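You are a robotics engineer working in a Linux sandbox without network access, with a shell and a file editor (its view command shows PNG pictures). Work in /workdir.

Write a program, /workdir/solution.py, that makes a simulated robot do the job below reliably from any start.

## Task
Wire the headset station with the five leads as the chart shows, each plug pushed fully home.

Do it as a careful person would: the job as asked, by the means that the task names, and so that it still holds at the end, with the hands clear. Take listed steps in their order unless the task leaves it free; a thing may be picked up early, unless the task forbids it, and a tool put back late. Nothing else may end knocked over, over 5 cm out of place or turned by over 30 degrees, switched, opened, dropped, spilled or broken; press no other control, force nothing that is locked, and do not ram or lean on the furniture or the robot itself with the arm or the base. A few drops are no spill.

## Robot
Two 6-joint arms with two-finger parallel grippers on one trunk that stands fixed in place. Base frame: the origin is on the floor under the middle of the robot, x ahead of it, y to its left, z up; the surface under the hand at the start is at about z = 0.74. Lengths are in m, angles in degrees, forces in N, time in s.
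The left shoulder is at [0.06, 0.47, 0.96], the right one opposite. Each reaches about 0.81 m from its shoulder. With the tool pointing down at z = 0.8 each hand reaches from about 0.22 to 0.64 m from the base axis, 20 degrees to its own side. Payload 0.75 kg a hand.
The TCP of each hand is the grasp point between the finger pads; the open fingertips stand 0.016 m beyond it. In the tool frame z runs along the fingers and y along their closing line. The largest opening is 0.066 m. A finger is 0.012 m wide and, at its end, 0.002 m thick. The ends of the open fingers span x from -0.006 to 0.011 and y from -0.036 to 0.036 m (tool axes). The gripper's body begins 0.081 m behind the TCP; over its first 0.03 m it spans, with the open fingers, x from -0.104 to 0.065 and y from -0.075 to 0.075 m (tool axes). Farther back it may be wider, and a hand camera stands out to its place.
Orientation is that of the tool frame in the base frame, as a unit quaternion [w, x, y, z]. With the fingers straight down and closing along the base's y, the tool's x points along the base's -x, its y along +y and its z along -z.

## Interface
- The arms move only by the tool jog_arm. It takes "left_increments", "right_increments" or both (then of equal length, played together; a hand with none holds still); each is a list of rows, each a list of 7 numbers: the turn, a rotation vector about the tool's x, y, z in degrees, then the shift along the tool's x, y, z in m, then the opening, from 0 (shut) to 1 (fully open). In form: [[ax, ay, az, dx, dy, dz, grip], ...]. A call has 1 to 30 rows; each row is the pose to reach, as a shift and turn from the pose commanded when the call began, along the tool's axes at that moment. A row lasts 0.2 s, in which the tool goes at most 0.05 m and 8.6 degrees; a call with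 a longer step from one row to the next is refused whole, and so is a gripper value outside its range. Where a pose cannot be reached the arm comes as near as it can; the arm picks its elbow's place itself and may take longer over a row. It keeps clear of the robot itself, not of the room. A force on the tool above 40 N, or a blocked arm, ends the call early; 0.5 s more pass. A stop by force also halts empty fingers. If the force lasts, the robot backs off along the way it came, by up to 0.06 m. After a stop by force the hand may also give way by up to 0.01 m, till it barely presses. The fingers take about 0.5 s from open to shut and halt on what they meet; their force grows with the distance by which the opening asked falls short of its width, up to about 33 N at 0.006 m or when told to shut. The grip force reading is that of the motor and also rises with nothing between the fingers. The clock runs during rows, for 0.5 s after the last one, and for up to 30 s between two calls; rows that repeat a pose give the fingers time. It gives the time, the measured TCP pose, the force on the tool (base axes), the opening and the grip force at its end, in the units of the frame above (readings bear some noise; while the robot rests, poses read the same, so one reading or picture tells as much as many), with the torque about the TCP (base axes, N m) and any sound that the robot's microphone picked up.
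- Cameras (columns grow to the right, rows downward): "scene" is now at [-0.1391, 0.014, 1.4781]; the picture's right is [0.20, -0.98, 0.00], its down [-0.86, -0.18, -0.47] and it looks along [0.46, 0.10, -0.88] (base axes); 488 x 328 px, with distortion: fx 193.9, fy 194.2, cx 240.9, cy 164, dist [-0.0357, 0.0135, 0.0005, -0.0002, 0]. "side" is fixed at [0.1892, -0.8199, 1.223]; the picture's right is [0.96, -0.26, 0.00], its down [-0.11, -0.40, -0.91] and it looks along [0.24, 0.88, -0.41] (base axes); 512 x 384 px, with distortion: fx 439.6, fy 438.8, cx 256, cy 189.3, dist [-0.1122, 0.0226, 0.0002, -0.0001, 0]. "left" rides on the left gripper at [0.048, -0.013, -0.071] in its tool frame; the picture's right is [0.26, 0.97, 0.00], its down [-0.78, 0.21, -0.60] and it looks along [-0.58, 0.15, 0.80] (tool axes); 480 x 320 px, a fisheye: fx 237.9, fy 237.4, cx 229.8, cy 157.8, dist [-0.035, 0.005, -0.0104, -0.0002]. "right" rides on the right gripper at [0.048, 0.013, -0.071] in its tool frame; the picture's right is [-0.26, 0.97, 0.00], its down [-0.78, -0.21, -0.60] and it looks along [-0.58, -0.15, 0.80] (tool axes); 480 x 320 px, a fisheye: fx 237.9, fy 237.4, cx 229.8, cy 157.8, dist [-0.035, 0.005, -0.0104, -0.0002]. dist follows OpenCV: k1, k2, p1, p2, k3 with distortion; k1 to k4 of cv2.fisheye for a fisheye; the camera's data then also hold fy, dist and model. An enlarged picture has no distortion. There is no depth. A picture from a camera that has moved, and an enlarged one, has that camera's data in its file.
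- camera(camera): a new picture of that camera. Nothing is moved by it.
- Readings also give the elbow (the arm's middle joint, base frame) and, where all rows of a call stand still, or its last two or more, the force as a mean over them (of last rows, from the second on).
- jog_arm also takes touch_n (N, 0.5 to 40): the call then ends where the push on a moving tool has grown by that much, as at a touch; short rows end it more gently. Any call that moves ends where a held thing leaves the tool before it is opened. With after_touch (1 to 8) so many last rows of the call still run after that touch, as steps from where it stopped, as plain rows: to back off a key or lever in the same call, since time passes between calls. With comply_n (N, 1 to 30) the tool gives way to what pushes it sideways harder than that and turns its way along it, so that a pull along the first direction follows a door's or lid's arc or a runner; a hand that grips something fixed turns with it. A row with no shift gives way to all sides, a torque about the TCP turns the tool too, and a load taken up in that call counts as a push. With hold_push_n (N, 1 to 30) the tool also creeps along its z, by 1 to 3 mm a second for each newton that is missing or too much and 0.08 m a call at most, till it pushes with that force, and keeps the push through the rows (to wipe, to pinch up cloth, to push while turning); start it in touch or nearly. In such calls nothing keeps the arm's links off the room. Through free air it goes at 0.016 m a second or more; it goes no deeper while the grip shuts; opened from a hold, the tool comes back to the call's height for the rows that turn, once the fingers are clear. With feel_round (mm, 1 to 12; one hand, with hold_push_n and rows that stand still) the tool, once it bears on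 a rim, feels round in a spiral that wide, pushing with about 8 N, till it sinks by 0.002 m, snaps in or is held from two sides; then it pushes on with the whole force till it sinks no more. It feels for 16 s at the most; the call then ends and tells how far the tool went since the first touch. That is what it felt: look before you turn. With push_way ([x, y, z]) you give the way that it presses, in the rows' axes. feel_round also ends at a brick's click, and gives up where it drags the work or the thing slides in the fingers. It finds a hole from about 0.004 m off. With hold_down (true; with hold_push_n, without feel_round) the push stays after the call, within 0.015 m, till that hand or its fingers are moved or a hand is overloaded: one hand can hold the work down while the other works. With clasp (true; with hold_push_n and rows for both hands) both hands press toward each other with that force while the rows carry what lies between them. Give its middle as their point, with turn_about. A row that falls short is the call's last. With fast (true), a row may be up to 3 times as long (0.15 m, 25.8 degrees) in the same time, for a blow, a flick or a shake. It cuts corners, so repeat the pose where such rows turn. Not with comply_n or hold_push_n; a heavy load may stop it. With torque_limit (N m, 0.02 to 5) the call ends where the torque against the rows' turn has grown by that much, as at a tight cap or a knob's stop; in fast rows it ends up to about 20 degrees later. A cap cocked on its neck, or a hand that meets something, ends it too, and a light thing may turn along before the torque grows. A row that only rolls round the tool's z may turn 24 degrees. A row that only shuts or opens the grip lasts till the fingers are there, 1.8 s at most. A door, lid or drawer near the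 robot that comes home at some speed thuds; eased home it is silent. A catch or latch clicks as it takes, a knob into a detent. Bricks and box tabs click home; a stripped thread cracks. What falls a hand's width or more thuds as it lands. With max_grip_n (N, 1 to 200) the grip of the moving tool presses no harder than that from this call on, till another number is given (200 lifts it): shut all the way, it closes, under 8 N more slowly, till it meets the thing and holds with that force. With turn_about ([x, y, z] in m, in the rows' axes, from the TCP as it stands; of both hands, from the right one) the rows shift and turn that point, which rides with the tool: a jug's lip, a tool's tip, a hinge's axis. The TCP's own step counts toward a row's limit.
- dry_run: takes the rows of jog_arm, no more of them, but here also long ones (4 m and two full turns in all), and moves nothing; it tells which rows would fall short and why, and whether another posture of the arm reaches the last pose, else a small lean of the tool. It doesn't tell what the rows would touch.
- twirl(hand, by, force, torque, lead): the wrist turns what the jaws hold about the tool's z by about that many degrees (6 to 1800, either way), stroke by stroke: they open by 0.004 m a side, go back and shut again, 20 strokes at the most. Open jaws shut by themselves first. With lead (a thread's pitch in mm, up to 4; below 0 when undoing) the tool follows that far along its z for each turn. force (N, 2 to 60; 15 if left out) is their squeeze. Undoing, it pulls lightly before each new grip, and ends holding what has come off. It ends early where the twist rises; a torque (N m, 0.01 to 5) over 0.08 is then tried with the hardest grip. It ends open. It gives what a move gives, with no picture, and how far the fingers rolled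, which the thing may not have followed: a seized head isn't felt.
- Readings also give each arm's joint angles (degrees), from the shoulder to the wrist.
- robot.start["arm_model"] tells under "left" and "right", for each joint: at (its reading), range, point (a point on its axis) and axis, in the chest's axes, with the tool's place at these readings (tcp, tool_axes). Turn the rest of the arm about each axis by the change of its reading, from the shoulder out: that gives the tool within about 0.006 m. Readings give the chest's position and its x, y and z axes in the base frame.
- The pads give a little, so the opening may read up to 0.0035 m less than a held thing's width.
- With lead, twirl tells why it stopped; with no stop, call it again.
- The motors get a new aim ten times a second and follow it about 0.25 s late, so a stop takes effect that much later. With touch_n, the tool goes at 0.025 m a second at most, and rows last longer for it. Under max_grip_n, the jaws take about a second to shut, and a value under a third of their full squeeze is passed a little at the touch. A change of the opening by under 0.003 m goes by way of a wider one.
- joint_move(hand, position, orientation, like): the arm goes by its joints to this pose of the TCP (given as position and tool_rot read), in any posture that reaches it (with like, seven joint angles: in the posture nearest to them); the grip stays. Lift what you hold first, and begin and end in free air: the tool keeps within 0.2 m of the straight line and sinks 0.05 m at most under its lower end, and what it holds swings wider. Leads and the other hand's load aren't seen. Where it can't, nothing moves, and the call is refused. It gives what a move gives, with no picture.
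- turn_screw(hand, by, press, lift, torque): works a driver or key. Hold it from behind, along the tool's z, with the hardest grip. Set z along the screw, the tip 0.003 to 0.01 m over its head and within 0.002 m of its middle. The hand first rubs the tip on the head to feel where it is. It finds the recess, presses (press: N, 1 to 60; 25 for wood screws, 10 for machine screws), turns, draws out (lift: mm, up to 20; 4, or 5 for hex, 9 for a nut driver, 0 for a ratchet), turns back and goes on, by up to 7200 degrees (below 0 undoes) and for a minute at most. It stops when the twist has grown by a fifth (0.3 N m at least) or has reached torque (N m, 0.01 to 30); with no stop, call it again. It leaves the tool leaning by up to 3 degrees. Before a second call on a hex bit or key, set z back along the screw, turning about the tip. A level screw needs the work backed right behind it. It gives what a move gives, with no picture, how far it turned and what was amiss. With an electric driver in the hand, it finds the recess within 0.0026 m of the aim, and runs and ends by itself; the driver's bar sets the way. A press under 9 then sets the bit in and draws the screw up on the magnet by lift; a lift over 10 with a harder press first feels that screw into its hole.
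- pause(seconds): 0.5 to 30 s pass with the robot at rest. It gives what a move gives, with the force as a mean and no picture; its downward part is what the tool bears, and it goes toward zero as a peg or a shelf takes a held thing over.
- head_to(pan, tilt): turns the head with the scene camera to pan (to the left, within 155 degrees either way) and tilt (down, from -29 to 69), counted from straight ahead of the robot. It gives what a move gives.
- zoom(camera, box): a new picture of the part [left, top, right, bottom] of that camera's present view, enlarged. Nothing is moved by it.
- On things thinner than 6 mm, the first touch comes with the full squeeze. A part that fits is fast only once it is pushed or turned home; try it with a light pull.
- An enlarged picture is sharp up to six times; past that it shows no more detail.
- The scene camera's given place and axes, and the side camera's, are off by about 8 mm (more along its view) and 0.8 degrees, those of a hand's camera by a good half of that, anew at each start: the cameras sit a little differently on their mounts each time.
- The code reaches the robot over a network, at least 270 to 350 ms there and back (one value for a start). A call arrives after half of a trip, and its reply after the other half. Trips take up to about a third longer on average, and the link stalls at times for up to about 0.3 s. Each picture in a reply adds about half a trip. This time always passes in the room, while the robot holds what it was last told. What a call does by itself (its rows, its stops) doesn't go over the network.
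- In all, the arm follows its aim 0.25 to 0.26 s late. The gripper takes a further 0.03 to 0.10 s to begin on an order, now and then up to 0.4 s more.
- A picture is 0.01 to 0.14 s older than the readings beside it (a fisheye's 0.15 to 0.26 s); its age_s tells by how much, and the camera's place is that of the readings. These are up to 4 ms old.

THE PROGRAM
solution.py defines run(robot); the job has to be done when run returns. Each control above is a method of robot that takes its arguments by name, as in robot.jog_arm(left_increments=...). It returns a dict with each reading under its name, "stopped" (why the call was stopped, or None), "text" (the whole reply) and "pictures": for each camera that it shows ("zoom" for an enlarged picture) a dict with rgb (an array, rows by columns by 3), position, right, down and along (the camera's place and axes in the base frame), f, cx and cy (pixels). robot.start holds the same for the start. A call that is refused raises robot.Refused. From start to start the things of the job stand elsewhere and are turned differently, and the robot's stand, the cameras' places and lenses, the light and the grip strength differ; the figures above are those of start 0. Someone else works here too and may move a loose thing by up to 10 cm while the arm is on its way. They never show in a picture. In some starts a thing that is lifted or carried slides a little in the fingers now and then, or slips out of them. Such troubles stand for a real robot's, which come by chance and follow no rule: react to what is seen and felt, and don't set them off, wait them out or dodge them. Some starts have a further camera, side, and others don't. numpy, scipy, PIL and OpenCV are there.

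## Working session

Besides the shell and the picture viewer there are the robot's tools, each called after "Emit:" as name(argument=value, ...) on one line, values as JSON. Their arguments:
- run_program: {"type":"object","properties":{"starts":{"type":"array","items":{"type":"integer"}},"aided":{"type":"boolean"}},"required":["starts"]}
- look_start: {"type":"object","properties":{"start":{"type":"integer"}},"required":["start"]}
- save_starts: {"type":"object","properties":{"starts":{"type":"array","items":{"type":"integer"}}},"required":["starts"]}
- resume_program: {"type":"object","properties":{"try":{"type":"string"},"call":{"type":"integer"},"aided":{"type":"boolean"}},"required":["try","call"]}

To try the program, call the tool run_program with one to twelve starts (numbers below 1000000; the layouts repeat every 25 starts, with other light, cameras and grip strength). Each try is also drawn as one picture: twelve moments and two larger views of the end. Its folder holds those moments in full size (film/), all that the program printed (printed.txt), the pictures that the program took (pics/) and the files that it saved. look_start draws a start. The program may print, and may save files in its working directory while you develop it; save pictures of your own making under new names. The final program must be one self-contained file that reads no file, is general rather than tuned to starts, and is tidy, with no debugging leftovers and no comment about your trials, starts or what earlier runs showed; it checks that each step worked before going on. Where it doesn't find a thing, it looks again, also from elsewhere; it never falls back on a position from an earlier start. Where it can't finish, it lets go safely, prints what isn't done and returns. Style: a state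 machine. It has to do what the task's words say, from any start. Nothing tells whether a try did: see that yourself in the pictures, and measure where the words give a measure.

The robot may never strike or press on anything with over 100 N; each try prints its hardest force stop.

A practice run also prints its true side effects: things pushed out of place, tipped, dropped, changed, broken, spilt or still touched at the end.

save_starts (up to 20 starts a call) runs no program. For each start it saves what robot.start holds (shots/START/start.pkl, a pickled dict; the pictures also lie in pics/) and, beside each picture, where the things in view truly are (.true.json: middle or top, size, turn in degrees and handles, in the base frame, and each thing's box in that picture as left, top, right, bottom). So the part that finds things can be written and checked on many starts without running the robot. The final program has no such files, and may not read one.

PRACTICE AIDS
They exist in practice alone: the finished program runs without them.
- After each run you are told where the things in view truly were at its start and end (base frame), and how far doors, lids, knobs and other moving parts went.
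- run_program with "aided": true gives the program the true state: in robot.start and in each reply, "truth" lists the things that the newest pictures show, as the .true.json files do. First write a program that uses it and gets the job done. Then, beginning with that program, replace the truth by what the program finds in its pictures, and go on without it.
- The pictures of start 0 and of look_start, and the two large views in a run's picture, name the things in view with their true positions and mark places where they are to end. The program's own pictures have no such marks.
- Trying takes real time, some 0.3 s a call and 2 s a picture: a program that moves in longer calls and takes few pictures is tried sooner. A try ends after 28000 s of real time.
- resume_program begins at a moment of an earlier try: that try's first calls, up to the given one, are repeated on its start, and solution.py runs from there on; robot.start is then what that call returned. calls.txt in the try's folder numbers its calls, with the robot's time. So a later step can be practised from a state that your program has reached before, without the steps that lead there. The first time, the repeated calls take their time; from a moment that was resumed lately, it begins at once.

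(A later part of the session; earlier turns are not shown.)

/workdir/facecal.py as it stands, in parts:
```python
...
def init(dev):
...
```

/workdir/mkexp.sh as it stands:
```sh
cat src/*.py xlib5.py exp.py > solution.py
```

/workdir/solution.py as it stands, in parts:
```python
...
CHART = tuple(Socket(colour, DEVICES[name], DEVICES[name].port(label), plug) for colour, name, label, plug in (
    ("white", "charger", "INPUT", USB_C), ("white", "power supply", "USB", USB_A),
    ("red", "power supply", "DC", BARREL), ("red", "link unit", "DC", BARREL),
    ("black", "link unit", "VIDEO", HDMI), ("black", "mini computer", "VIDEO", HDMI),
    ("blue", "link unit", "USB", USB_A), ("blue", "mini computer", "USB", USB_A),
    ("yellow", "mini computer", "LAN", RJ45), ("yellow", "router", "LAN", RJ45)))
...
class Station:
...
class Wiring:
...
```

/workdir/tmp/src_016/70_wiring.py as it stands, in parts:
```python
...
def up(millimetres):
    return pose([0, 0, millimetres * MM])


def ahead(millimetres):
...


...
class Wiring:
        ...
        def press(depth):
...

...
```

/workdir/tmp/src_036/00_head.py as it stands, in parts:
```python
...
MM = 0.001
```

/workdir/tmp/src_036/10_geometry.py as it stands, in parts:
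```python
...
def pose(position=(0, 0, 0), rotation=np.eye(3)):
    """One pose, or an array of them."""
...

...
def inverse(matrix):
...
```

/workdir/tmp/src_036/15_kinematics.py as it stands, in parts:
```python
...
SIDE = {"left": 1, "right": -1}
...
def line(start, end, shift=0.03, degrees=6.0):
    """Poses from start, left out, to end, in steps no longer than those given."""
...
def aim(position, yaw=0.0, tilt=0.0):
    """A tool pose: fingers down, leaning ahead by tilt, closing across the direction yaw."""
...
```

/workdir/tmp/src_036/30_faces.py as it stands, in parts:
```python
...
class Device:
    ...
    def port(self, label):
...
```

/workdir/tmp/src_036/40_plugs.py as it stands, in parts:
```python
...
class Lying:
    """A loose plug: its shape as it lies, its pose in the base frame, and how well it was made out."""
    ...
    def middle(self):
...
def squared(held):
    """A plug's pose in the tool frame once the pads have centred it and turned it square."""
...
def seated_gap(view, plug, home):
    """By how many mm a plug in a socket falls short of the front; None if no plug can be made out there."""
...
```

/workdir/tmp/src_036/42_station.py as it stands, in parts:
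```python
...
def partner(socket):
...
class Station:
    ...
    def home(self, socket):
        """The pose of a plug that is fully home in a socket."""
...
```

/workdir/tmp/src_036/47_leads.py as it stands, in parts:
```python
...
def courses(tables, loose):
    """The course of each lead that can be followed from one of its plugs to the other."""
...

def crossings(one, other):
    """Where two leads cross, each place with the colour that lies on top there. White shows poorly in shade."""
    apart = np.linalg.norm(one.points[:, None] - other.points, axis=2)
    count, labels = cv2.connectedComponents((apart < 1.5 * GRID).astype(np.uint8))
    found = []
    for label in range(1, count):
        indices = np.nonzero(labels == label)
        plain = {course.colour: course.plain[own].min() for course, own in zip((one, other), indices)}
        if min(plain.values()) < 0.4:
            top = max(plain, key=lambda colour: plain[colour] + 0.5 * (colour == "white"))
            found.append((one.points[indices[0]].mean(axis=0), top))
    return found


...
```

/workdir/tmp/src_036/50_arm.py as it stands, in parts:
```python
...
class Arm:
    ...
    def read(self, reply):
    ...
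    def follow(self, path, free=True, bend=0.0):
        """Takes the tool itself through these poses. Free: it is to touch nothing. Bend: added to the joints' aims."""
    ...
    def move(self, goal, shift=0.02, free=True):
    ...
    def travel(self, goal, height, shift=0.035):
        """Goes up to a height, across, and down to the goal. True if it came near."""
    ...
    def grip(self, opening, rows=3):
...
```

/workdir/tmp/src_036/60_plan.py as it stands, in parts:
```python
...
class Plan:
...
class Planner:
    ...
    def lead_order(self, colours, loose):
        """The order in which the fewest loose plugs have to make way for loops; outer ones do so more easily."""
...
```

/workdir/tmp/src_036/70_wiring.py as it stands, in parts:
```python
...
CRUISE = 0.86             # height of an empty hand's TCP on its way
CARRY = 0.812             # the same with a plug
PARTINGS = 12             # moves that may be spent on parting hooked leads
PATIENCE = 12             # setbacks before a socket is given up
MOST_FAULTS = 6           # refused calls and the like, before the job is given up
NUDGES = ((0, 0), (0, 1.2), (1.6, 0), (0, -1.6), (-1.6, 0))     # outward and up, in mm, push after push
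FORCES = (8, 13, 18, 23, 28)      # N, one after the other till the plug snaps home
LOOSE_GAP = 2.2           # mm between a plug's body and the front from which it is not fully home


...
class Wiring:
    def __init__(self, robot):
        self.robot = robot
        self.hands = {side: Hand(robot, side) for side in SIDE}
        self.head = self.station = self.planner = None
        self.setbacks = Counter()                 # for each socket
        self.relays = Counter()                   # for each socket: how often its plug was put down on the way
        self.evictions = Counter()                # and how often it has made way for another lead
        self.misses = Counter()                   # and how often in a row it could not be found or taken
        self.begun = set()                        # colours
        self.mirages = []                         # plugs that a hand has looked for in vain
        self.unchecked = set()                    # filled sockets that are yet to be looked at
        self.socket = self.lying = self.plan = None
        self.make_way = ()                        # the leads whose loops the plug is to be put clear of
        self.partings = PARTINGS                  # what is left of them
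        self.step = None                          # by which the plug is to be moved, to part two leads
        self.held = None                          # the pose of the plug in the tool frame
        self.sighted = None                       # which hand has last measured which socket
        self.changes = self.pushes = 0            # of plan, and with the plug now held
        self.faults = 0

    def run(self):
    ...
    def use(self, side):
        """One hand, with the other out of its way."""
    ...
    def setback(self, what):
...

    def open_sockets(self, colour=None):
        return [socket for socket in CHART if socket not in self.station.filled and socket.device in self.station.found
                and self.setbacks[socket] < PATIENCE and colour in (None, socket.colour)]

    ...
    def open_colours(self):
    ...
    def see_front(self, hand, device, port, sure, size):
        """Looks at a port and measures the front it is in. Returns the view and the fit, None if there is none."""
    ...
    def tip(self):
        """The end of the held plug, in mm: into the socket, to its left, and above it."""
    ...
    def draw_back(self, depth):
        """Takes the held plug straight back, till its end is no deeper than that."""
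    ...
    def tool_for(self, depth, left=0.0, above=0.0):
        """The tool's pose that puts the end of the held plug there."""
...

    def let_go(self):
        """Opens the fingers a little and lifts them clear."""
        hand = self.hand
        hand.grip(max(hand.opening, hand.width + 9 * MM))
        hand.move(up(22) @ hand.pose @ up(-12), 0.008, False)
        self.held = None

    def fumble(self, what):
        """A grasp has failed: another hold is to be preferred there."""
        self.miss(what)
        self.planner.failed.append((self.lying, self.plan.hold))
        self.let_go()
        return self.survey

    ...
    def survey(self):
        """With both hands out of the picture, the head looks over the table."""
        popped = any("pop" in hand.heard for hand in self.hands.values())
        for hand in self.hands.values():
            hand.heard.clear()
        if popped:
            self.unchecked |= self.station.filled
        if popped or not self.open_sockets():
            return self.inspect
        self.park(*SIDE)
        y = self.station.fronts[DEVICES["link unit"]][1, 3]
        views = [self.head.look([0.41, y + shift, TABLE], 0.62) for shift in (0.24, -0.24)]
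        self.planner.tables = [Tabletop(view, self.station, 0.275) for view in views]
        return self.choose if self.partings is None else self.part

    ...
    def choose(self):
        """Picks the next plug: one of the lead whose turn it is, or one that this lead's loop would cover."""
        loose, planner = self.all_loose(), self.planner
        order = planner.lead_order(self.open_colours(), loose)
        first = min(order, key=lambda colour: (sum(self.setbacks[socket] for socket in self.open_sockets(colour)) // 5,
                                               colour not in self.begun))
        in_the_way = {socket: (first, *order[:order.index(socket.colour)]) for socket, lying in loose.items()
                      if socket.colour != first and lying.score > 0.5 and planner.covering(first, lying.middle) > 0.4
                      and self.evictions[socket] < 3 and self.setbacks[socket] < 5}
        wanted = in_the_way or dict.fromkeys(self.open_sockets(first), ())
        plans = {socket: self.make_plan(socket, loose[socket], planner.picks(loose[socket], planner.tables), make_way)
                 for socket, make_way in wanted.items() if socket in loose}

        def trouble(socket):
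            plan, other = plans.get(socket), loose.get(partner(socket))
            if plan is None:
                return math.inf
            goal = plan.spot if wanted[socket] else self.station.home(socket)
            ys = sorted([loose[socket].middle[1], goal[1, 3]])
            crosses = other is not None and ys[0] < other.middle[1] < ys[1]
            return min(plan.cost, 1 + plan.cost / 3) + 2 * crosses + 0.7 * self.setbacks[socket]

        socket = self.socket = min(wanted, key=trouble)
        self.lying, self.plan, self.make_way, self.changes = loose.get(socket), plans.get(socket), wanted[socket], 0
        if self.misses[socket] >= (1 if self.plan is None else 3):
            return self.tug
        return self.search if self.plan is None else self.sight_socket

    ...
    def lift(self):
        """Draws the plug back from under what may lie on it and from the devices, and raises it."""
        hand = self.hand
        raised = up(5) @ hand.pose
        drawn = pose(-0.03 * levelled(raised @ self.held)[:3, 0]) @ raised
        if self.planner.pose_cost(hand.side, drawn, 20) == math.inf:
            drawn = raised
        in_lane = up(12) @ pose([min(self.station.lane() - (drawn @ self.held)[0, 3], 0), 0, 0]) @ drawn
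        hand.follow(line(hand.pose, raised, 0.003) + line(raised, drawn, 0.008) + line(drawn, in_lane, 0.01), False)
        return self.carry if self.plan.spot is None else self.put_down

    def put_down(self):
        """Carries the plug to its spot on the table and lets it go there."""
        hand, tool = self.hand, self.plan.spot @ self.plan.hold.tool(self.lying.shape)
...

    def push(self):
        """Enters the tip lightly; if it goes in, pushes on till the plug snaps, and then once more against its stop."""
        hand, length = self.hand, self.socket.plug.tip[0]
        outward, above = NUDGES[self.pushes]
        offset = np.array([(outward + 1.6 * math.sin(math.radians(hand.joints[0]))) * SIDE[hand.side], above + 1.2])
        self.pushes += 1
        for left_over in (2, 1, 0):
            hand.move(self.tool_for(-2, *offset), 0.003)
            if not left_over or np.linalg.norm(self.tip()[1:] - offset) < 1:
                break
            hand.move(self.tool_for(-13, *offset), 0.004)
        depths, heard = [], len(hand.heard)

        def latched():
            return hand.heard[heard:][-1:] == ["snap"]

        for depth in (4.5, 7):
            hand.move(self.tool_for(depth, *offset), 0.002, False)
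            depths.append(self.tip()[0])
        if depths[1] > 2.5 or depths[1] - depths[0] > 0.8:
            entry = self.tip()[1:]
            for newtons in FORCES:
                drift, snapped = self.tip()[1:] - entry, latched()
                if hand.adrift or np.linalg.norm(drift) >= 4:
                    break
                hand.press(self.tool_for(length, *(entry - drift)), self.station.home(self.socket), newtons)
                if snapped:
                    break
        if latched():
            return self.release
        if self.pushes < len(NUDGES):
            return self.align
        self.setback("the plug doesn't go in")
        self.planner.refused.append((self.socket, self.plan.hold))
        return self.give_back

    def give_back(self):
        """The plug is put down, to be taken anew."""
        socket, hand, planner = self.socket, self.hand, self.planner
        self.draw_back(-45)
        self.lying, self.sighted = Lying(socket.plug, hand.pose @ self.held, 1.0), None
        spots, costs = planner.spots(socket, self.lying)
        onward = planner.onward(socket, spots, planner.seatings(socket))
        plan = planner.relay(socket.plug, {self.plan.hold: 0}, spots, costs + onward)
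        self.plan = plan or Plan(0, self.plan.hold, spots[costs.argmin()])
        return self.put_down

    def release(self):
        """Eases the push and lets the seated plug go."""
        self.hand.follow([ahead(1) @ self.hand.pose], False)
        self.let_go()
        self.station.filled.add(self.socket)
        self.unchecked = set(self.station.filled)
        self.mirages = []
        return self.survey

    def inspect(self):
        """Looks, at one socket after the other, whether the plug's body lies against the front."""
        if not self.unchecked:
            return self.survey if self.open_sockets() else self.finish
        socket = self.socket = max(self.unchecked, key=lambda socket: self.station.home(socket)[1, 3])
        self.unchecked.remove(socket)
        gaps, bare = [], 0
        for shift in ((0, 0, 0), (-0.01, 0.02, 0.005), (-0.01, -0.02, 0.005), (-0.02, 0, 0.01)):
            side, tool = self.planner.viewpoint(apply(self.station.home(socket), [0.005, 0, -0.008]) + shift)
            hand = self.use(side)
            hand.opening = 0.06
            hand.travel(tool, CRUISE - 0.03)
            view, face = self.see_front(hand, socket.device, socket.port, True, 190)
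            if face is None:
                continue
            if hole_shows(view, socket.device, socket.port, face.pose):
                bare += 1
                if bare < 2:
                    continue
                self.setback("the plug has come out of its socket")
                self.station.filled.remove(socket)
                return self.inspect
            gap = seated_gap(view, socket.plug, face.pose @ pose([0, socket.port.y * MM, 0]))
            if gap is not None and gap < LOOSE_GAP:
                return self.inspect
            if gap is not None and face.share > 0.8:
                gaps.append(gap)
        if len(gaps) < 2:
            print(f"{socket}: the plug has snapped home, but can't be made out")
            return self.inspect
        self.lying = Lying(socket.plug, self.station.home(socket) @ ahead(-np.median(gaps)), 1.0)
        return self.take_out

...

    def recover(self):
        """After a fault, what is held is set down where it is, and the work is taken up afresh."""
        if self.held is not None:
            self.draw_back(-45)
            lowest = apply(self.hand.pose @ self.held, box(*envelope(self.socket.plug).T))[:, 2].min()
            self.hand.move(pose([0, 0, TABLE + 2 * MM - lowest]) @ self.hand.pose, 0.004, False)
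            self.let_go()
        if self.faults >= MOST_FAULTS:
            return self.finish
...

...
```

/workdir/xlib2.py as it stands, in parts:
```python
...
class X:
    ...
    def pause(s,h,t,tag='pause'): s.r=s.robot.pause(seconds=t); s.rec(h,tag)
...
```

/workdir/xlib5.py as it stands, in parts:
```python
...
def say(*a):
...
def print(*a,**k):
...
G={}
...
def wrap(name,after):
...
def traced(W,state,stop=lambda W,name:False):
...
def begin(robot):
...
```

```bash
cd /workdir; cp -r src tmp/src_037; python3 - <<'E'
import re
p='src/70_wiring.py'; s=open(p).read()
def rep(a,b,n=1):
    global s
    assert s.count(a)==n,(a,s.count(a))
    s=s.replace(a,b)
rep('''CARRY = 0.812             # the same with a plug
''','''CARRY = 0.812             # the same with a plug
HOIST = 1.22              # and the height from which a lead hangs free
''')
rep('''LOOSE_GAP = 2.2           # mm between a plug's body and the front from which it is not fully home
''','''FLUSH_GAP = 0.7           # mm between a plug's body and the front, as measured, up to which it is fully home
LOOSE_GAP = 1.8           # and from which it has come out of its latch
''')
rep('''        self.begun = set()                        # colours
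''','''        self.presses = Counter()                  # and how often it has been pressed again in its socket
        self.snarls = Counter()                   # for each colour: signs that the lead is caught in another
        self.begun, self.hoisted = set(), set()   # colours
''')
rep('''    def let_go(self):
''','''    def latched(self):
        return self.hand.heard[self.quiet:][-1:] == ["snap"]

    def drive(self, forces):
        """Pushes the entered plug harder and harder till it snaps, and then once more against its stop."""
        hand, entry = self.hand, self.tip()[1:]
        for newtons in forces:
            drift, snapped = self.tip()[1:] - entry, self.latched()
            if hand.adrift or np.linalg.norm(drift) >= 4:
                break
            hand.press(self.tool_for(self.socket.plug.tip[0], *(entry - drift)), self.station.home(self.socket), newtons)
            if snapped:
                break

    def regrip(self, gap):
        """Grips the plug that is in the socket, so many mm short of home. False if that has failed."""
        socket, seatings = self.socket, self.planner.seatings(self.socket)
        if not seatings:
            return False
        self.plan, self.make_way = Plan(0, min(seatings, key=lambda hold: seatings[hold] + hold.cost), None), ()
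        hand, tool = self.use(self.plan.hold.side), self.plan.hold.tool(socket.plug)
        hand.opening = 0.05
        hand.travel(pose([-0.02, 0, 0.035]) @ self.station.home(socket) @ ahead(-gap) @ tool, CRUISE)
        self.see_front(hand, socket.device, socket.port, True, 200)
        placed = self.station.home(socket) @ ahead(-gap)
        hand.opening = (socket.plug.body[1] + 12) * MM
        goal = placed @ tool
        hand.follow(line(hand.pose, up(20) @ goal, 0.008) + line(up(20) @ goal, goal, 0.004), False)
        self.held, self.pushes, self.quiet = squared(inverse(hand.pose) @ placed), 0, len(hand.heard)
        hand.grip(0, 5)
        if abs(hand.width / MM + 1 - socket.plug.body[1]) > 2.5:
            self.let_go()
        return self.held is not None

    def let_go(self):
''')
rep('''    def fumble(self, what):
''','''    def release(self):
        """Eases the push and lets the seated plug go; it is to be looked at later."""
        self.hand.follow([ahead(1) @ self.hand.pose], False)
        self.let_go()
        self.unchecked.add(self.socket)

    def fumble(self, what):
''')
rep('''        self.changes = self.pushes = 0            # of plan, and with the plug now held
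''','''        self.changes = self.pushes = 0            # of plan, and with the plug now held
        self.quiet = 0                            # how many sounds the hand had heard before its push
''')
# choose
rep('''        order = planner.lead_order(self.open_colours(), loose)
        first = min(order, key=lambda colour: (sum(self.setbacks[socket] for socket in self.open_sockets(colour)) // 5,
                                               colour not in self.begun))
''','''        caught = trapped(planner.tables, self.station, loose)
        self.snarls.update(dict.fromkeys({socket.colour for socket in caught} - self.hoisted, 2))
        order = planner.lead_order(self.open_colours(), loose)
        first = min(order, key=lambda colour: (sum(self.setbacks[socket] for socket in self.open_sockets(colour)) // 5,
                                               self.snarls[colour] < 2, colour not in self.begun))
''')
rep('''            return min(plan.cost, 1 + plan.cost / 3) + 2 * crosses + 0.7 * self.setbacks[socket]

        socket = self.socket = min(wanted, key=trouble)
''','''            return min(plan.cost, 1 + plan.cost / 3) + 2 * crosses + 4 * (socket in caught) + 0.7 * self.setbacks[socket]

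        socket = self.socket = min(wanted, key=trouble)
        if self.snarls[socket.colour] >= 2 and partner(socket) in self.station.filled:
            self.socket, self.gap = partner(socket), 0
            return self.take_out
''')
rep('''        return self.carry if self.plan.spot is None else self.put_down

    def put_down(self):
''','''        if self.snarls[self.socket.colour] >= 2:
            return self.hoist
        return self.carry if self.plan.spot is None else self.put_down

    def hoist(self):
        """Raises the plug till its whole lead has slid out of whatever it was caught in."""
        hand, colour = self.hand, self.socket.colour
        self.draw_back(-45)
        y = np.clip(self.station.home(partner(self.socket))[1, 3] * SIDE[hand.side], 0.15, 0.4) * SIDE[hand.side]
        hand.travel(aim([0.4, y, HOIST], 0, 45), CARRY, 0.02)
        self.snarls[colour] = 0
        self.hoisted.add(colour)
        return self.carry if self.plan.spot is None else self.put_down

    def put_down(self):
''')
a=s.index('    def push(self):'); b=s.index('    def give_back(self):')
s=s[:a]+'''    def push(self):
        """Enters the tip lightly and, if it goes in, drives the plug home."""
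        hand = self.hand
        outward, above = NUDGES[self.pushes]
        offset = np.array([(outward + 1.6 * math.sin(math.radians(hand.joints[0]))) * SIDE[hand.side], above + 1.2])
        self.pushes += 1
        for left_over in (2, 1, 0):
            hand.move(self.tool_for(-2, *offset), 0.003)
            if not left_over or np.linalg.norm(self.tip()[1:] - offset) < 1:
                break
            hand.move(self.tool_for(-13, *offset), 0.004)
        depths, self.quiet = [], len(hand.heard)
        for depth in (4.5, 7):
            hand.move(self.tool_for(depth, *offset), 0.002, False)
            depths.append(self.tip()[0])
        if depths[1] > 2.5 or depths[1] - depths[0] > 0.8:
            self.drive(FORCES)
        if self.latched():
            self.release()
            self.station.filled.add(self.socket)
            self.unchecked, self.mirages = set(self.station.filled), []
            return self.survey
        if self.pushes < len(NUDGES):
            return self.align
        self.setback("the plug doesn't go in")
        self.planner.refused.append((self.socket, self.plan.hold))
        return self.give_back

'''+s[b:]
a=s.index('    def release(self):\n        """Eases the push and lets the seated plug go."""'); b=s.index('    def inspect(self):')
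s=s[:a]+s[b:]
rep('''                self.station.filled.remove(socket)
                return self.inspect
            gap = seated_gap(view, socket.plug, face.pose @ pose([0, socket.port.y * MM, 0]))
            if gap is not None and gap < LOOSE_GAP:
''','''                self.station.filled.remove(socket)
                self.snarls[socket.colour] += 1
                return self.inspect
            gap = seated_gap(view, socket.plug, face.pose @ pose([0, socket.port.y * MM, 0]))
            if gap is not None and gap < (FLUSH_GAP if self.presses[socket] < 2 else LOOSE_GAP):
''')
a=s.index('        if len(gaps) < 2:'); b=s.index('    def recover(self):')
s=s[:a]+'''        self.gap = np.median(gaps) if len(gaps) > 1 else FLUSH_GAP
        if self.gap >= LOOSE_GAP:
            self.setback("the plug has come out of its latch")
            return self.take_out
        if self.presses[socket] < 2:
            return self.press_again
        print(f"{socket}: the plug has been pressed home, but can't be made out")
        return self.inspect

    def press_again(self):
        """A plug that may stand a little proud is gripped where it is and pushed against its stop."""
        self.presses[self.socket] += 1
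        self.unchecked.add(self.socket)
        if self.regrip(self.gap):
            self.drive(FORCES[:3])
            self.release()
        return self.inspect

    def take_out(self):
        """Grips a plug in its socket, to draw it out and push it in anew."""
        if self.setbacks[self.socket] < PATIENCE and self.regrip(self.gap):
            self.station.filled.remove(self.socket)
            return self.hoist if self.snarls[self.socket.colour] >= 2 else self.align
        self.setback("the plug can't be gripped in its socket")
        self.snarls[self.socket.colour] = 0
        self.unchecked.add(self.socket)
        if self.setbacks[self.socket] >= PATIENCE:
            self.station.filled.remove(self.socket)
            self.unchecked.remove(self.socket)
        return self.inspect

'''+s[b:]
open(p,'w').write(s)
p='src/47_leads.py'; s=open(p).read()
rep('''def crossings(one, other):''','''def trapped(tables, station, loose):
    """The sockets whose loose plugs lie inside the loop of a seated lead, or at its rim."""
    seated = {socket: Lying(socket.plug, station.home(socket), 1.0) for socket in station.filled}
    loops = [np.float32(np.vstack([course.points, course.points[[-1, 0]] + [0.06, 0, 0]])[:, :2])
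             for course in courses(tables, seated)]
    return {socket for (socket, lying), loop in itertools.product(loose.items(), loops)
            if lying.score > 0.5 and cv2.pointPolygonTest(loop, lying.middle[:2].tolist(), True) > -5 * MM}


def crossings(one, other):''')
open(p,'w').write(s)
E
grep -n "self.gap\|def hole_shows\|def seated_gap" src/*.py | head -20; grep -n "def seated_gap" -A14 src/40_plugs.py; awk 'length>120{print FILENAME": "FNR}' src/*.py
```

```text
src/30_faces.py:162:def hole_shows(view, device, port, front):
src/40_plugs.py:124:def seated_gap(view, plug, home):
src/45_table.py:48:        self.gap = station.gap(places).astype(np.float32)
src/45_table.py:73:        shades = [np.exp(-self.gap / breadth) for breadth in (0.012, 0.04)]
src/45_table.py:121:        merit = np.where(radii > 3 * MM, np.minimum(radii, 10 * MM) + np.minimum(self.gap[v, u], 0.03) / 5, 0)
src/45_table.py:133:        in_the_open, strands = tint * np.clip(self.gap / 0.015 - 0.5, 0, 1), self.strands(colour)
src/70_wiring.py:341:            self.socket, self.gap = partner(socket), 0
src/70_wiring.py:614:        self.gap = np.median(gaps) if len(gaps) > 1 else FLUSH_GAP
src/70_wiring.py:615:        if self.gap >= LOOSE_GAP:
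src/70_wiring.py:627:        if self.regrip(self.gap):
src/70_wiring.py:634:        if self.setbacks[self.socket] < PATIENCE and self.regrip(self.gap):
124:def seated_gap(view, plug, home):
125-    """By how many mm a plug in a socket falls short of the front; None if no plug can be made out there."""
126-    starts = [home @ pose([-gap * MM, 0, 0], turn("z", yaw))
127-              for gap in np.arange(0, plug.tip[0], 3) for yaw in (-7, 0, 7)]
128-    fit = best_fit(fit_plug(view, plug, start, start, spread([5, 1, 0.7], [2, 3, 3]), 2) for start in starts)
129-    made_out = fit.share > 0.6 and fit.count > 40 and fit.contrast > FAINT
130-    return -(inverse(home) @ fit.pose)[0, 3] / MM if made_out else None
131-
132-
src/70_wiring.py: 197
src/70_wiring.py: 337
```

```bash
cd /workdir; python3 - <<'E'
p='src/70_wiring.py'; s=open(p).read()
def rep(a,b,n=1):
    global s
    assert s.count(a)==n,(a,s.count(a))
    s=s.replace(a,b)
rep('''        self.snarls = Counter()                   # for each colour: signs that the lead is caught in another
        self.begun, self.hoisted = set(), set()   # colours
''','''        self.snarls = Counter()                   # for each colour: signs that the lead is caught in another
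        self.hoists = Counter()                   # and attempts at freeing it
        self.begun = set()                        # colours
''')
rep('''        self.quiet = 0 ''','''        self.short = 0                            # by how many mm the plug in the socket falls short of home
        self.quiet = 0 ''')
rep('''    def open_sockets(self, colour=None):''','''    def snarled(self, colour):
        return self.snarls[colour] // 2 > self.hoists[colour]

    def open_sockets(self, colour=None):''')
rep('''        hand, entry = self.hand, self.tip()[1:]
''','''        socket, hand, entry = self.socket, self.hand, self.tip()[1:]
''')
rep('''self.tool_for(self.socket.plug.tip[0], *(entry - drift)), self.station.home(self.socket), newtons)''','''self.tool_for(socket.plug.tip[0], *(entry - drift)), self.station.home(socket), newtons)''')
rep('''    def regrip(self, gap):
        """Grips the plug that is in the socket, so many mm short of home. False if that has failed."""
''','''    def regrip(self):
        """Grips the plug that is in the socket. False if that has failed."""
''')
rep('ahead(-gap)','ahead(-self.short)',2)
rep('''        """Eases the push and lets the seated plug go; it is to be looked at later."""''','''        """Eases the push and lets the seated plug go."""''')
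rep('''        self.let_go()
        self.unchecked.add(self.socket)

''','''        self.let_go()

''')
rep('''        self.snarls.update(dict.fromkeys({socket.colour for socket in caught} - self.hoisted, 2))
''','''        self.snarls |= Counter({socket.colour: 2 for socket in caught})
''')
rep('self.snarls[colour] < 2, colour','not self.snarled(colour), colour')
rep('''            return min(plan.cost, 1 + plan.cost / 3) + 2 * crosses + 4 * (socket in caught) + 0.7 * self.setbacks[socket]
''','''            risk = 2 * crosses + 4 * (socket in caught) + 0.7 * self.setbacks[socket]
            return min(plan.cost, 1 + plan.cost / 3) + risk
''')
rep('''        if self.snarls[socket.colour] >= 2 and partner(socket) in self.station.filled:
            self.socket, self.gap = partner(socket), 0
''','''        if self.snarled(socket.colour) and partner(socket) in self.station.filled:
            self.socket, self.short = partner(socket), 0
''')
rep('''        if self.snarls[self.socket.colour] >= 2:
''','''        if self.snarled(self.socket.colour):
''')
rep('''        hand, colour = self.hand, self.socket.colour
        self.draw_back(-45)
        y = np.clip(self.station.home(partner(self.socket))[1, 3] * SIDE[hand.side], 0.15, 0.4) * SIDE[hand.side]
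        hand.travel(aim([0.4, y, HOIST], 0, 45), CARRY, 0.02)
        self.snarls[colour] = 0
        self.hoisted.add(colour)
''','''        sign = SIDE[self.hand.side]
        self.draw_back(-45)
        y = sign * np.clip(sign * self.station.home(partner(self.socket))[1, 3], 0.15, 0.4)
        self.hand.travel(aim([0.4, y, HOIST], 0, 45), CARRY, 0.02)
        self.hoists[self.socket.colour] += 1
''')
rep('''        if not self.unchecked:
            return self.survey if self.open_sockets() else self.finish
''','''        self.unchecked &= self.station.filled
        if not self.unchecked:
            return self.survey if self.open_sockets() or self.popped() else self.finish
''')
rep('''        popped = any("pop" in hand.heard for hand in self.hands.values())
        for hand''','''        popped = self.popped()
        for hand''')
rep('''    def latched(self):''','''    def popped(self):
        return any("pop" in hand.heard for hand in self.hands.values())

    def latched(self):''')
a=s.index('        self.gap = np.median(gaps)'); b=s.index('    def recover(self):')
s=s[:a]+'''        self.short = np.median(gaps) if len(gaps) > 1 else FLUSH_GAP
        if self.short >= LOOSE_GAP:
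            self.setback("the plug has come out of its latch")
            if self.setbacks[socket] < PATIENCE:
                return self.take_out
            self.station.filled.remove(socket)
        elif self.presses[socket] < 2:
            return self.press_again
        else:
            print(f"{socket}: the plug has been pressed home, but can't be made out")
        return self.inspect

    def press_again(self):
        """A plug that may stand a little proud is gripped where it is and pushed against its stop."""
        self.presses[self.socket] += 1
        if self.regrip():
            self.drive(FORCES[:3])
            self.release()
        self.unchecked.add(self.socket)
        return self.inspect

    def take_out(self):
        """Grips a plug in its socket, to draw it out and push it in anew."""
        if self.regrip():
            self.station.filled.remove(self.socket)
            return self.hoist if self.snarled(self.socket.colour) else self.align
        self.hoists[self.socket.colour] += 1
        self.unchecked.add(self.socket)
        return self.inspect

'''+s[b:]
open(p,'w').write(s)
E
awk 'length>120{print FILENAME": "FNR}' src/*.py; cat src/55_cameras.py; ls runs/036* -d; ls runs/036_start111/s | sort -n | tail -12
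```

```text
# ---------------------------------------------------------------------------------------------
# The cameras: on each hand, and on the head
# ---------------------------------------------------------------------------------------------

def enlarge(robot, camera, point, size):
    """A view round a point of a camera's own frame, so many pixels of its whole picture wide."""
    lens = robot.start["pictures"][camera]
    off_axis = math.atan2(math.hypot(*point[:2]), point[2])
    height, width = lens["rgb"].shape[:2]
    if camera in SIDE:
        radius, shape = off_axis * np.polyval([*lens["dist"][::-1], 1], off_axis ** 2), np.array([1, 1])
    else:
        radius = math.tan(off_axis) * np.polyval([*lens["dist"][1::-1], 1], math.tan(off_axis) ** 2)
        shape = np.array([1, height / width])
    half = shape * size / 2
    middle = np.clip([lens["cx"], lens["cy"]] + lens["f"] * radius * unit(point[:2]), half, [width, height] - half)
    reply = robot.zoom(camera=camera, box=[*(middle - half).tolist(), *(middle + half).tolist()])
    return View(reply["pictures"]["zoom"])


class Hand(Arm):
    """An arm with its camera."""

    def __init__(self, robot, side):
        super().__init__(robot, side)
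        self.mount = inverse(self.pose) @ View(robot.start["pictures"][side]).pose
        self.slant_doubt, self.slant_joints = np.full(3, math.radians(4) ** 2), self.joints

    def look(self, point, size):
        """A view round a point of the base frame, with the fingers marked as hiding it."""
        view = enlarge(self.robot, self.side, apply(inverse(self.pose @ self.mount), point), size)
        view.pose = self.pose @ self.mount
        view.hidden = view.covered([apply(inverse(self.mount), part) for part in fingers(self.width)], view.f / 80)
        return view

    def set_square(self, fit, front):
        """Corrects the slant by a fit of a front, which is known to be turned like this one. Returns the fit's pose."""
        error = Rotation.from_matrix((front @ inverse(self.pose @ self.mount @ fit.pose))[:3, :3]).as_rotvec()
        self.slant_doubt += (0.04 * np.radians(np.abs(self.joints - self.slant_joints).max())) ** 2
        gain = self.slant_doubt / (self.slant_doubt + fit.sigma[3:] ** 2 + math.radians(0.5) ** 2)
        self.slant = Rotation.from_rotvec(gain * error).as_matrix() @ self.slant
        self.slant_doubt, self.slant_joints = self.slant_doubt * (1 - gain), self.joints
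        return self.pose @ self.mount @ fit.pose


class Head:
    """The scene camera, turned to the table."""

    def __init__(self, robot, pan, tilt):
        self.robot = robot
        robot.head_to(pan=pan, tilt=tilt)
        self.wide = enlarge(robot, "scene", [0, 0, 1], 300)
        self.pose = self.wide.pose

    def look(self, point, breadth):
        """A view round a point of the base frame that spans about that breadth there."""
        seen = apply(inverse(self.pose), point)
        view = enlarge(self.robot, "scene", seen, self.robot.start["pictures"]["scene"]["f"] * breadth / seen[2])
        view.pose = self.pose
        return view

    def align(self, believed, measured):
        """Turns the camera's pose so that what seemed to lie at one point lies at the other."""
        eye = self.pose[:3, 3]
        swing = Rotation.from_rotvec(np.cross(unit(believed - eye), unit(measured - eye)))
        self.pose = pose(eye, swing.as_matrix() @ self.pose[:3, :3])


runs/036_start1017
runs/036_start1022
runs/036_start1029
runs/036_start1074
runs/036_start111
runs/036_start112
runs/036_start113
runs/036_start114
runs/036_start115
runs/036_start116
runs/036_start118
runs/036_start119
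750.pkl
753.pkl
755.pkl
757.pkl
759.pkl
761.pkl
764.pkl
766.pkl
768.pkl
770.pkl
772.pkl
774.pkl
```

```bash
cd /workdir; cat >> xlib5.py <<'E'

def reinit(robot,filled):
    """for resuming an unlogged run"""
    R=begin(robot); s=dict(robot.pause(seconds=0.5)); s['pictures']={c:robot.camera(camera=c)['pictures'][c] for c in('left','right','scene')}
    R.start=R.last=s; init=Station.__init__
    def st(self,m): init(self,m); self.filled=set(filled)
    Station.__init__=st
    W=Wiring(R); W.partings=None; W.unchecked=set(filled); return W
wrap('trapped',lambda r,*a: say('     trapped',[str(s) for s in r]) if r else None)
E
cat > exp.py <<'E'
def run(robot):
    W=reinit(robot,[s for s in CHART if s.colour!='blue']); G['verbose']=('grasp','put_down','take_out','tug','hoist','press_again','carry')
    traced(W,W.calibrate,lambda W,n:n=='survey' and sum(W.setbacks.values())>=14)
E
sh mkexp.sh; python3 -c "import ast;ast.parse(open('solution.py').read())"
```

```text
(no output)
```

Emit:
resume_program(try="037_start201", call=362, aided=true)

```text
start 201: the program ran to its end; ended at 1463 s after 215 calls; force stops 0; side effects: none; picture: runs/038_start201/film.png
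truly, at the start (base frame, m): white lead middle [0.409, 0.162, 0.743]; white plug middle [0.511, 0.161, 0.744], turned -104.0 degrees; white plug middle [0.503, 0.114, 0.745], turned -104.0 degrees; red lead middle [0.32, -0.145, 0.743]; red plug middle [0.425, -0.141, 0.746], turned -101.0 degrees; red plug middle [0.416, -0.188, 0.746], turned -101.0 degrees; black lead middle [0.364, 0.276, 0.743]; black plug middle [0.483, 0.286, 0.745], turned -97.0 degrees; black plug middle [0.477, 0.239, 0.745], turned -97.0 degrees; blue lead middle [0.403, 0.463, 0.743]; blue plug middle [0.508, 0.463, 0.745], turned -103.0 degrees; blue plug middle [0.498, 0.417, 0.745], turned -103.0 degrees; yellow lead middle [0.327, 0.018, 0.743]; yellow plug middle [0.42, 0.068, 0.746], turned -75.0 degrees; yellow plug middle [0.432, 0.021, 0.746], turned -75.0 degrees
truly, at the end (base frame, m): white lead middle [0.421, 0.391, 0.758]; white plug middle [0.519, 0.455, 0.768], turned -89.0 degrees; white plug middle [0.519, 0.341, 0.769], turned -90.0 degrees; red lead middle [0.42, 0.24, 0.756]; red plug middle [0.52, 0.289, 0.768], turned -90.0 degrees; red plug middle [0.52, 0.19, 0.768], turned -90.0 degrees; black lead middle [0.413, 0.04, 0.756]; black plug middle [0.519, 0.14, 0.768], turned -89.0 degrees; black plug middle [0.519, -0.06, 0.769], turned -91.0 degrees; blue lead middle [0.49, 0.009, 0.755]; blue plug middle [0.519, 0.089, 0.768], turned -88.0 degrees; blue plug middle [0.519, -0.008, 0.768], turned -90.0 degrees; yellow lead middle [0.424, -0.172, 0.755]; yellow plug middle [0.523, -0.112, 0.768], turned -90.0 degrees; yellow plug middle [0.523, -0.23, 0.768], turned -90.0 degrees
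white lead, charger INPUT: the plug has come out of its latch
white lead, power supply USB: the plug has come out of its socket
```

```bash
cd /workdir; grep -v "face\|loose\|gaps\|mount\|order" runs/038_start201/out.txt | cut -c1-210 | sed -n 1,140p
```

```text
[0 t964 r0] calibrate 
[8 t983 r9] find_devices 
[21 t1013 r24] survey 
[24 t1018 r27] choose 
     trapped ['blue lead, link unit USB']
[24 t1018 r27] sight_socket blue lead, link unit USB Hold(side='left', tilt=27, back=0.55) cost 0.03 spot None lying [421.6 416.4 744.9] 48
[26 t1025 r30] sight_plug 
     lying 12 OK USB-A 0.97 [430.4 420.  743.6   0.    0.   50.6] true blue plug d[ 3.3  5.6 -1.4] yaw -0 tilt 90 | USB-A:0.88>0.97
[28 t1031 r33] grasp blue lead, link unit USB Hold(side='left', tilt=24, back=0.55) cost -0.49 spot None lying [430.4 420.  743.6] 51
       move 29 l err [-0.1 -1.3 -1. ] [-0.   0.2  0.1] F [ 0.  -0.2 -1. ] w 44.1
     lying 13 OK USB-A 0.94 [431.3 424.8 745.1   0.    0.   51.1] true blue plug d[ 4.2 10.3  0.1] yaw 0 tilt 90 | USB-A:0.97>0.94
       move 31 l err [ 2.1 -2.2  1.5] [0.3 0.  0.2] F [-1.1  0.1 -0.1] w 27.9
       move 32 l err [ 0.6 -1.2  1.6] [0.3 0.1 0.3] F [-1.5  0.6 -1.6] w 27.9
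       move 33 l err [ 1.5 -0.7  2. ] [ 0.3 -0.1 -0.1] F [-1.7  2.5  0.1] w 28.1
       move 34 l err [ 1.5 -0.4  2. ] [ 0.3 -0.2 -0.1] F [-0.7  0.   0.8] w 28.1
[35 t1047 r41] lift 
[36 t1051 r44] hoist 
   >> 37 jog_arm None ['heard: pop, thud']
       move 38 l err [ 0.6  0.9 -0.8] [-0.1  0.2  0.2] F [-2.   4.7 -7. ] w 17.0
[38 t1059 r53] carry 
       move 39 l err [-1.9 -0.6  1. ] [0.  0.1 0.2] F [ 0.6 -2.  -1.4] w 17.0
[39 t1065 r59] align 
     held 14 USB-A 0.94 120 d [ 0.7  0.7  2.1  0.4 -2.5  1.7] sg [0.3 0.1 0.3 0.7 0.5 0.3] OK
[43 t1071 r65] push 
       tip 44 [-2.2 -0.4  2.1] F [-0.3 -1.2 -1.7]
       tip 46 [-3.3  1.  -1.3] F [ 8.4 -9.9 -2.2]
       tip 49 [ 2.2 -0.1  0.6] F [ 0.6 -2.8 -1.6]
       tip 50 [ 3.1 -0.4  0.6] F [-0.7 -1.4 -0.5]
   >> 51 jog_arm None ['heard: snap']
       tip 51 [8.9 0.1 0.5] F [-13.1   4.8  -4.6]
[55 t1099 r87] survey 
[55 t1099 r87] inspect 
     gap 16 USB-C 0.96 113 [-1.8 -0.9 -0.1  0.2  0.8 13.5] 1.7982192467314444
     gap 17 USB-C 0.96 104 [-1.9 -0.9  0.   0.1  1.5 13.4] 1.9404918073673143
     gap 18 USB-C 0.96 106 [-1.6 -0.7 -0.3  0.4  0.5 13.9] 1.5575148926295357
     gap 19 USB-C 0.96 101 [-1.8 -0.8 -0.   0.2  0.9 13.7] 1.8328533692362063
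!! white lead, charger INPUT: the plug has come out of its latch
[63 t1112 r95] take_out 
       move 64 l err [ 2.3 -0.1  0.5] [ 0.1 -0.1  0. ] F [ 2.3  0.7 -1.4] w 50.0
       move 66 l err [-0.5  0.8 -0.6] [ 0.  -0.1  0.1] F [-3.9  0.3 -1.9] w 25.8
[67 t1122 r99] align 
   >> 68 jog_arm None ['heard: pop']
     held 21 USB-C 0.93 99 d [ 0.2  0.3 -1.3  0.  -2.5  1. ] sg [0.5 0.1 0.7 1.5 1.4 0.4] OK
[72 t1132 r108] push 
       tip 73 [-1.8  0.3  0.8] F [-0.1 -0.6 -1. ]
       tip 74 [ 2.7 -0.1  0.7] F [0.5 1.  0.1]
       tip 75 [ 4.  -0.1  0.6] F [-6.2  0.   1.7]
       tip 76 [ 5.4 -0.3  0.4] F [-7.3 -1.3  0.5]
   >> 77 jog_arm None ['heard: snap']
       tip 77 [7.3 0.1 0.9] F [-6.8 -1.  -5.1]
[81 t1152 r119] survey 
[81 t1152 r119] inspect 
     gap 23 USB-C 0.96 116 [ 0.3 -0.1 -0.6  0.6  0.9  0.4] -0.3492923729232905
[83 t1155 r121] inspect 
!! white lead, power supply USB: the plug has come out of its socket
[87 t1162 r124] inspect 
     gap 26 barrel 0.97 118 [ 0.5  0.2  0.6 -0.1 -0.5  0.1] -0.49855700037389206
[89 t1165 r126] inspect 
     gap 27 barrel 0.97 118 [ 0.3  0.   0.7 -0.1 -0.9 -0.6] -0.33611116025263066
[91 t1169 r128] inspect 
     gap 28 HDMI 0.79 134 [ 0.9  0.3  0.5  0.2 -2.   0.9] -0.861449210034726
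[93 t1173 r130] inspect 
     gap 29 USB-A 0.95 140 [ 0.5  0.3 -0.6  0.3  2.1  0.6] -0.5258654819732256
[95 t1177 r132] inspect 
     gap 30 HDMI 0.79 141 [ 0.9  0.   0.3  0.6 -1.1  0. ] -0.9482352034988067
[98 t1186 r136] inspect 
     gap 31 RJ45 0.94 140 [-0.1 -0.1  0.4  0.1 -1.1  0.1] 0.06980588540010657
[100 t1190 r138] inspect 
     gap 32 RJ45 0.94 138 [ 1.  -0.4 -0.8 -0.3  1.3 -0.7] -0.9924157155957875
[102 t1193 r140] inspect 
[102 t1193 r140] survey 
[105 t1198 r143] choose 
[105 t1198 r145] sight_socket blue lead, mini computer USB Hold(side='left', tilt=-9, back=0.55) cost 3.33 spot [345. 125.] lying [365.8 159.3 744.9] 126
[105 t1198 r145] sight_plug 
     lying 35 OK USB-A 0.97 [372.9 162.6 740.8   0.    0.  121.7] true blue plug d[ 1.3  8.  -5.2] yaw -1 tilt 84 | USB-A:0.95>0.97
[107 t1208 r150] grasp blue lead, mini computer USB Hold(side='left', tilt=12, back=0.75) cost 2.73 spot [345. 125.] lying [372.9 162.6 740.8] 122
       move 108 l err [ 1.5 -0.7 -1.5] [0.2 0.2 0.1] F [ 1.8 -3.  -1.1] w 44.3
     lying 36 OK USB-A 0.81 [370.4 164.1 744.6   0.    0.  122.2] true blue plug d[-1.   9.5 -1.4] yaw -1 tilt 84 | USB-A:0.97>0.81
       move 110 l err [ 1.2 -1.1  0.6] [ 0.1  0.2 -0. ] F [-3.1  3.1 -1.3] w 28.3
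       move 111 l err [ 1.3 -1.4  2.3] [ 0.1  0.5 -0. ] F [ 0.4 -0.8  1.2] w 28.3
       move 112 l err [ 1.2 -1.4  2.3] [0.1 0.5 0. ] F [ 10.3 -10.3   2.5] w 28.3
[113 t1222 r156] lift 
[114 t1225 r158] put_down 
       move 116 l err [0.5 1.2 0.6] [ 0.1  0.1 -0. ] F [-1.   2.2 -2.1] w 17.0
       move 117 l err [ 0.5  0.7 -0.5] [0.  0.1 0. ] F [ 3.4 -4.1 -1.6] w 17.0
       move 119 l err [-1.4 -0.2 -1.6] [-0.   0.2 -0. ] F [ 0.1 -1.1 -1.6] w 26.0
[119 t1241 r172] survey 
[122 t1246 r174] choose 
[122 t1246 r177] sight_socket blue lead, mini computer USB Hold(side='left', tilt=39, back=0.55) cost 0.84 spot None lying [332.2 147.2 744.9] 60
[124 t1255 r180] sight_plug 
     lying 40 OK USB-A 0.90 [344.7 149.7 746.9 -17.5  -9.3  55.5] true blue plug d[ 6.7 10.4 -0.1] yaw -1 tilt 90 | USB-A:0.98>0.90
[126 t1262 r184] grasp blue lead, mini computer USB Hold(side='left', tilt=39, back=0.55) cost 0.78 spot None lying [344.7 149.7 746.9] 56
       move 127 l err [-0.5  0.5 -0.4] [-0.1  0.4  0.2] F [-2.5  4.2  0.5] w 44.1
     lying 41 OK USB-A 0.93 [344.6 150.5 750.7 -14.   -7.6  56.7] true blue plug d[ 6.9 11.   3.7] yaw 0 tilt 90 | USB-A:0.90>0.93
       move 129 l err [ 1.7 -0.1 -0.8] [-0.1 -0.  -0.2] F [ 2.7 -6.  -1.5] w 27.9
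       move 130 l err [-0.2 -0.   2.5] [-0.1 -0.   0.2] F [-4.9  8.4  5.1] w 28.6
       move 131 l err [ 0.2 -0.4  2.4] [-0.  -0.1  0.3] F [-5.8  9.7  5.7] w 28.6
[132 t1276 r190] lift 
[133 t1279 r193] carry 
       move 134 l err [-1.3  1.6 -2.7] [-0.3  0.2  0. ] F [ 2.7 -3.9 -0.2] w 17.0
[134 t1284 r197] align 
     held 42 USB-A 0.88 85 d [ 1.   0.1  0.7 -0.1 -2.1  0.3] sg [0.6 0.1 0.3 0.8 0.5 0.4] OK
[138 t1290 r204] push 
       tip 139 [-1.5  2.2 -0.6] F [ 0.9 -0.2 -1.2]
       tip 141 [-1.5  1.5  2.5] F [-7.  10.4 -0.6]
       tip 144 [ 1.7 -1.2 -0.2] F [  7.6 -14.2  -1.7]
       tip 145 [ 1.9 -1.4 -0.1] F [-2.8  0.2 -1.3]
[145 t1308 r218] align 
     held 44 USB-A 0.92 90 d [ 0.  -0.  -0.1 -0.1  0.1 -0.1] sg [0.5 0.1 0.3 0.7 0.5 0.4] OK
[150 t1317 r227] push 
       tip 151 [-0.9  0.1  4. ] F [-5.8 10.2 -0.9]
       tip 153 [-2.7  0.5  4. ] F [-7.3  9.4 -1.1]
       tip 156 [ 1.3  0.2 -1. ] F [ 1.6 -3.8 -2.4]
       tip 157 [ 2.3 -0.8 -1. ] F [-3.4  1.4 -0.9]
   >> 158 jog_arm None ['heard: snap']
       tip 158 [ 8.9 -0.7 -1.3] F [-16.9  11.2  -1.4]
[162 t1346 r247] survey 
[165 t1351 r249] choose 
[165 t1351 r250] sight_socket white lead, power supply USB Hold(side='left', tilt=15, back=0.55) cost 0.13 spot None lying [274.9 245.9 744.9] -108
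[167 t1357 r253] sight_plug 
     lying 49 OK USB-A 0.95 [ 278.   240.9  743.7   -0.    -0.  -112.6] true white plug d[ 1.1  0.7 -1.3] yaw -1 tilt 90 | USB-A:0.96>0.95
[170 t1367 r257] grasp white lead, power supply USB Hold(side='left', tilt=15, back=0.55) cost -0.36 spot None lying [278.  240.9 743.7] -113
       move 171 l err [-0.7 -0.  -0.2] [-0.   0.1  0.1] F [ 0.9 -1.3 -2.5] w 43.9
     lying 50 OK USB-A 0.97 [ 276.5  236.7  745.9   -0.    -0.  -113. ] true white plug d[-0.2 -3.6  0.9] yaw -1 tilt 90 | USB-A:0.96>0.97
       move 173 l err [-0.8  1.3 -0.6] [ 0.3  0.2 -0.1] F [-2.9  2.3 -2.9] w 27.9
       move 174 l err [-0.3 -0.8  0.7] [ 0.  -0.1  0. ] F [-3.1 -0.7  0.3] w 27.7
[175 t1381 r263] lift 
[176 t1384 r266] carry 
       move 177 l err [-0.7 -0.3  1.5] [-0. -0.  0.] F [ 1.6 -2.1 -1.7] w 17.0
[177 t1390 r271] align 
     held 51 USB-A 0.94 140 d [ 0.2  0.   0.3  0.5 -1.  -0.5] sg [0.3 0.1 0.4 0.9 0.8 0.2] OK
[181 t1396 r277] push 
       tip 182 [-2.3  0.8  1.2] F [-0.9  0.  -3.3]
       tip 183 [ 2.5 -0.3  0.7] F [ 0.7 -0.5 -3. ]
       tip 184 [ 4.5 -0.   0.3] F [-1.4 -1.1  2. ]
   >> 185 jog_arm None ['heard: snap']
       tip 185 [9.6 0.  0.2] F [-2.9 -2.7 -0.9]
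[189 t1415 r287] survey 
[189 t1415 r287] inspect 
     gap 53 USB-C 0.96 115 [-0.  -0.1 -0.3  0.9  0.7  0.9] 0.023818259176702772
```

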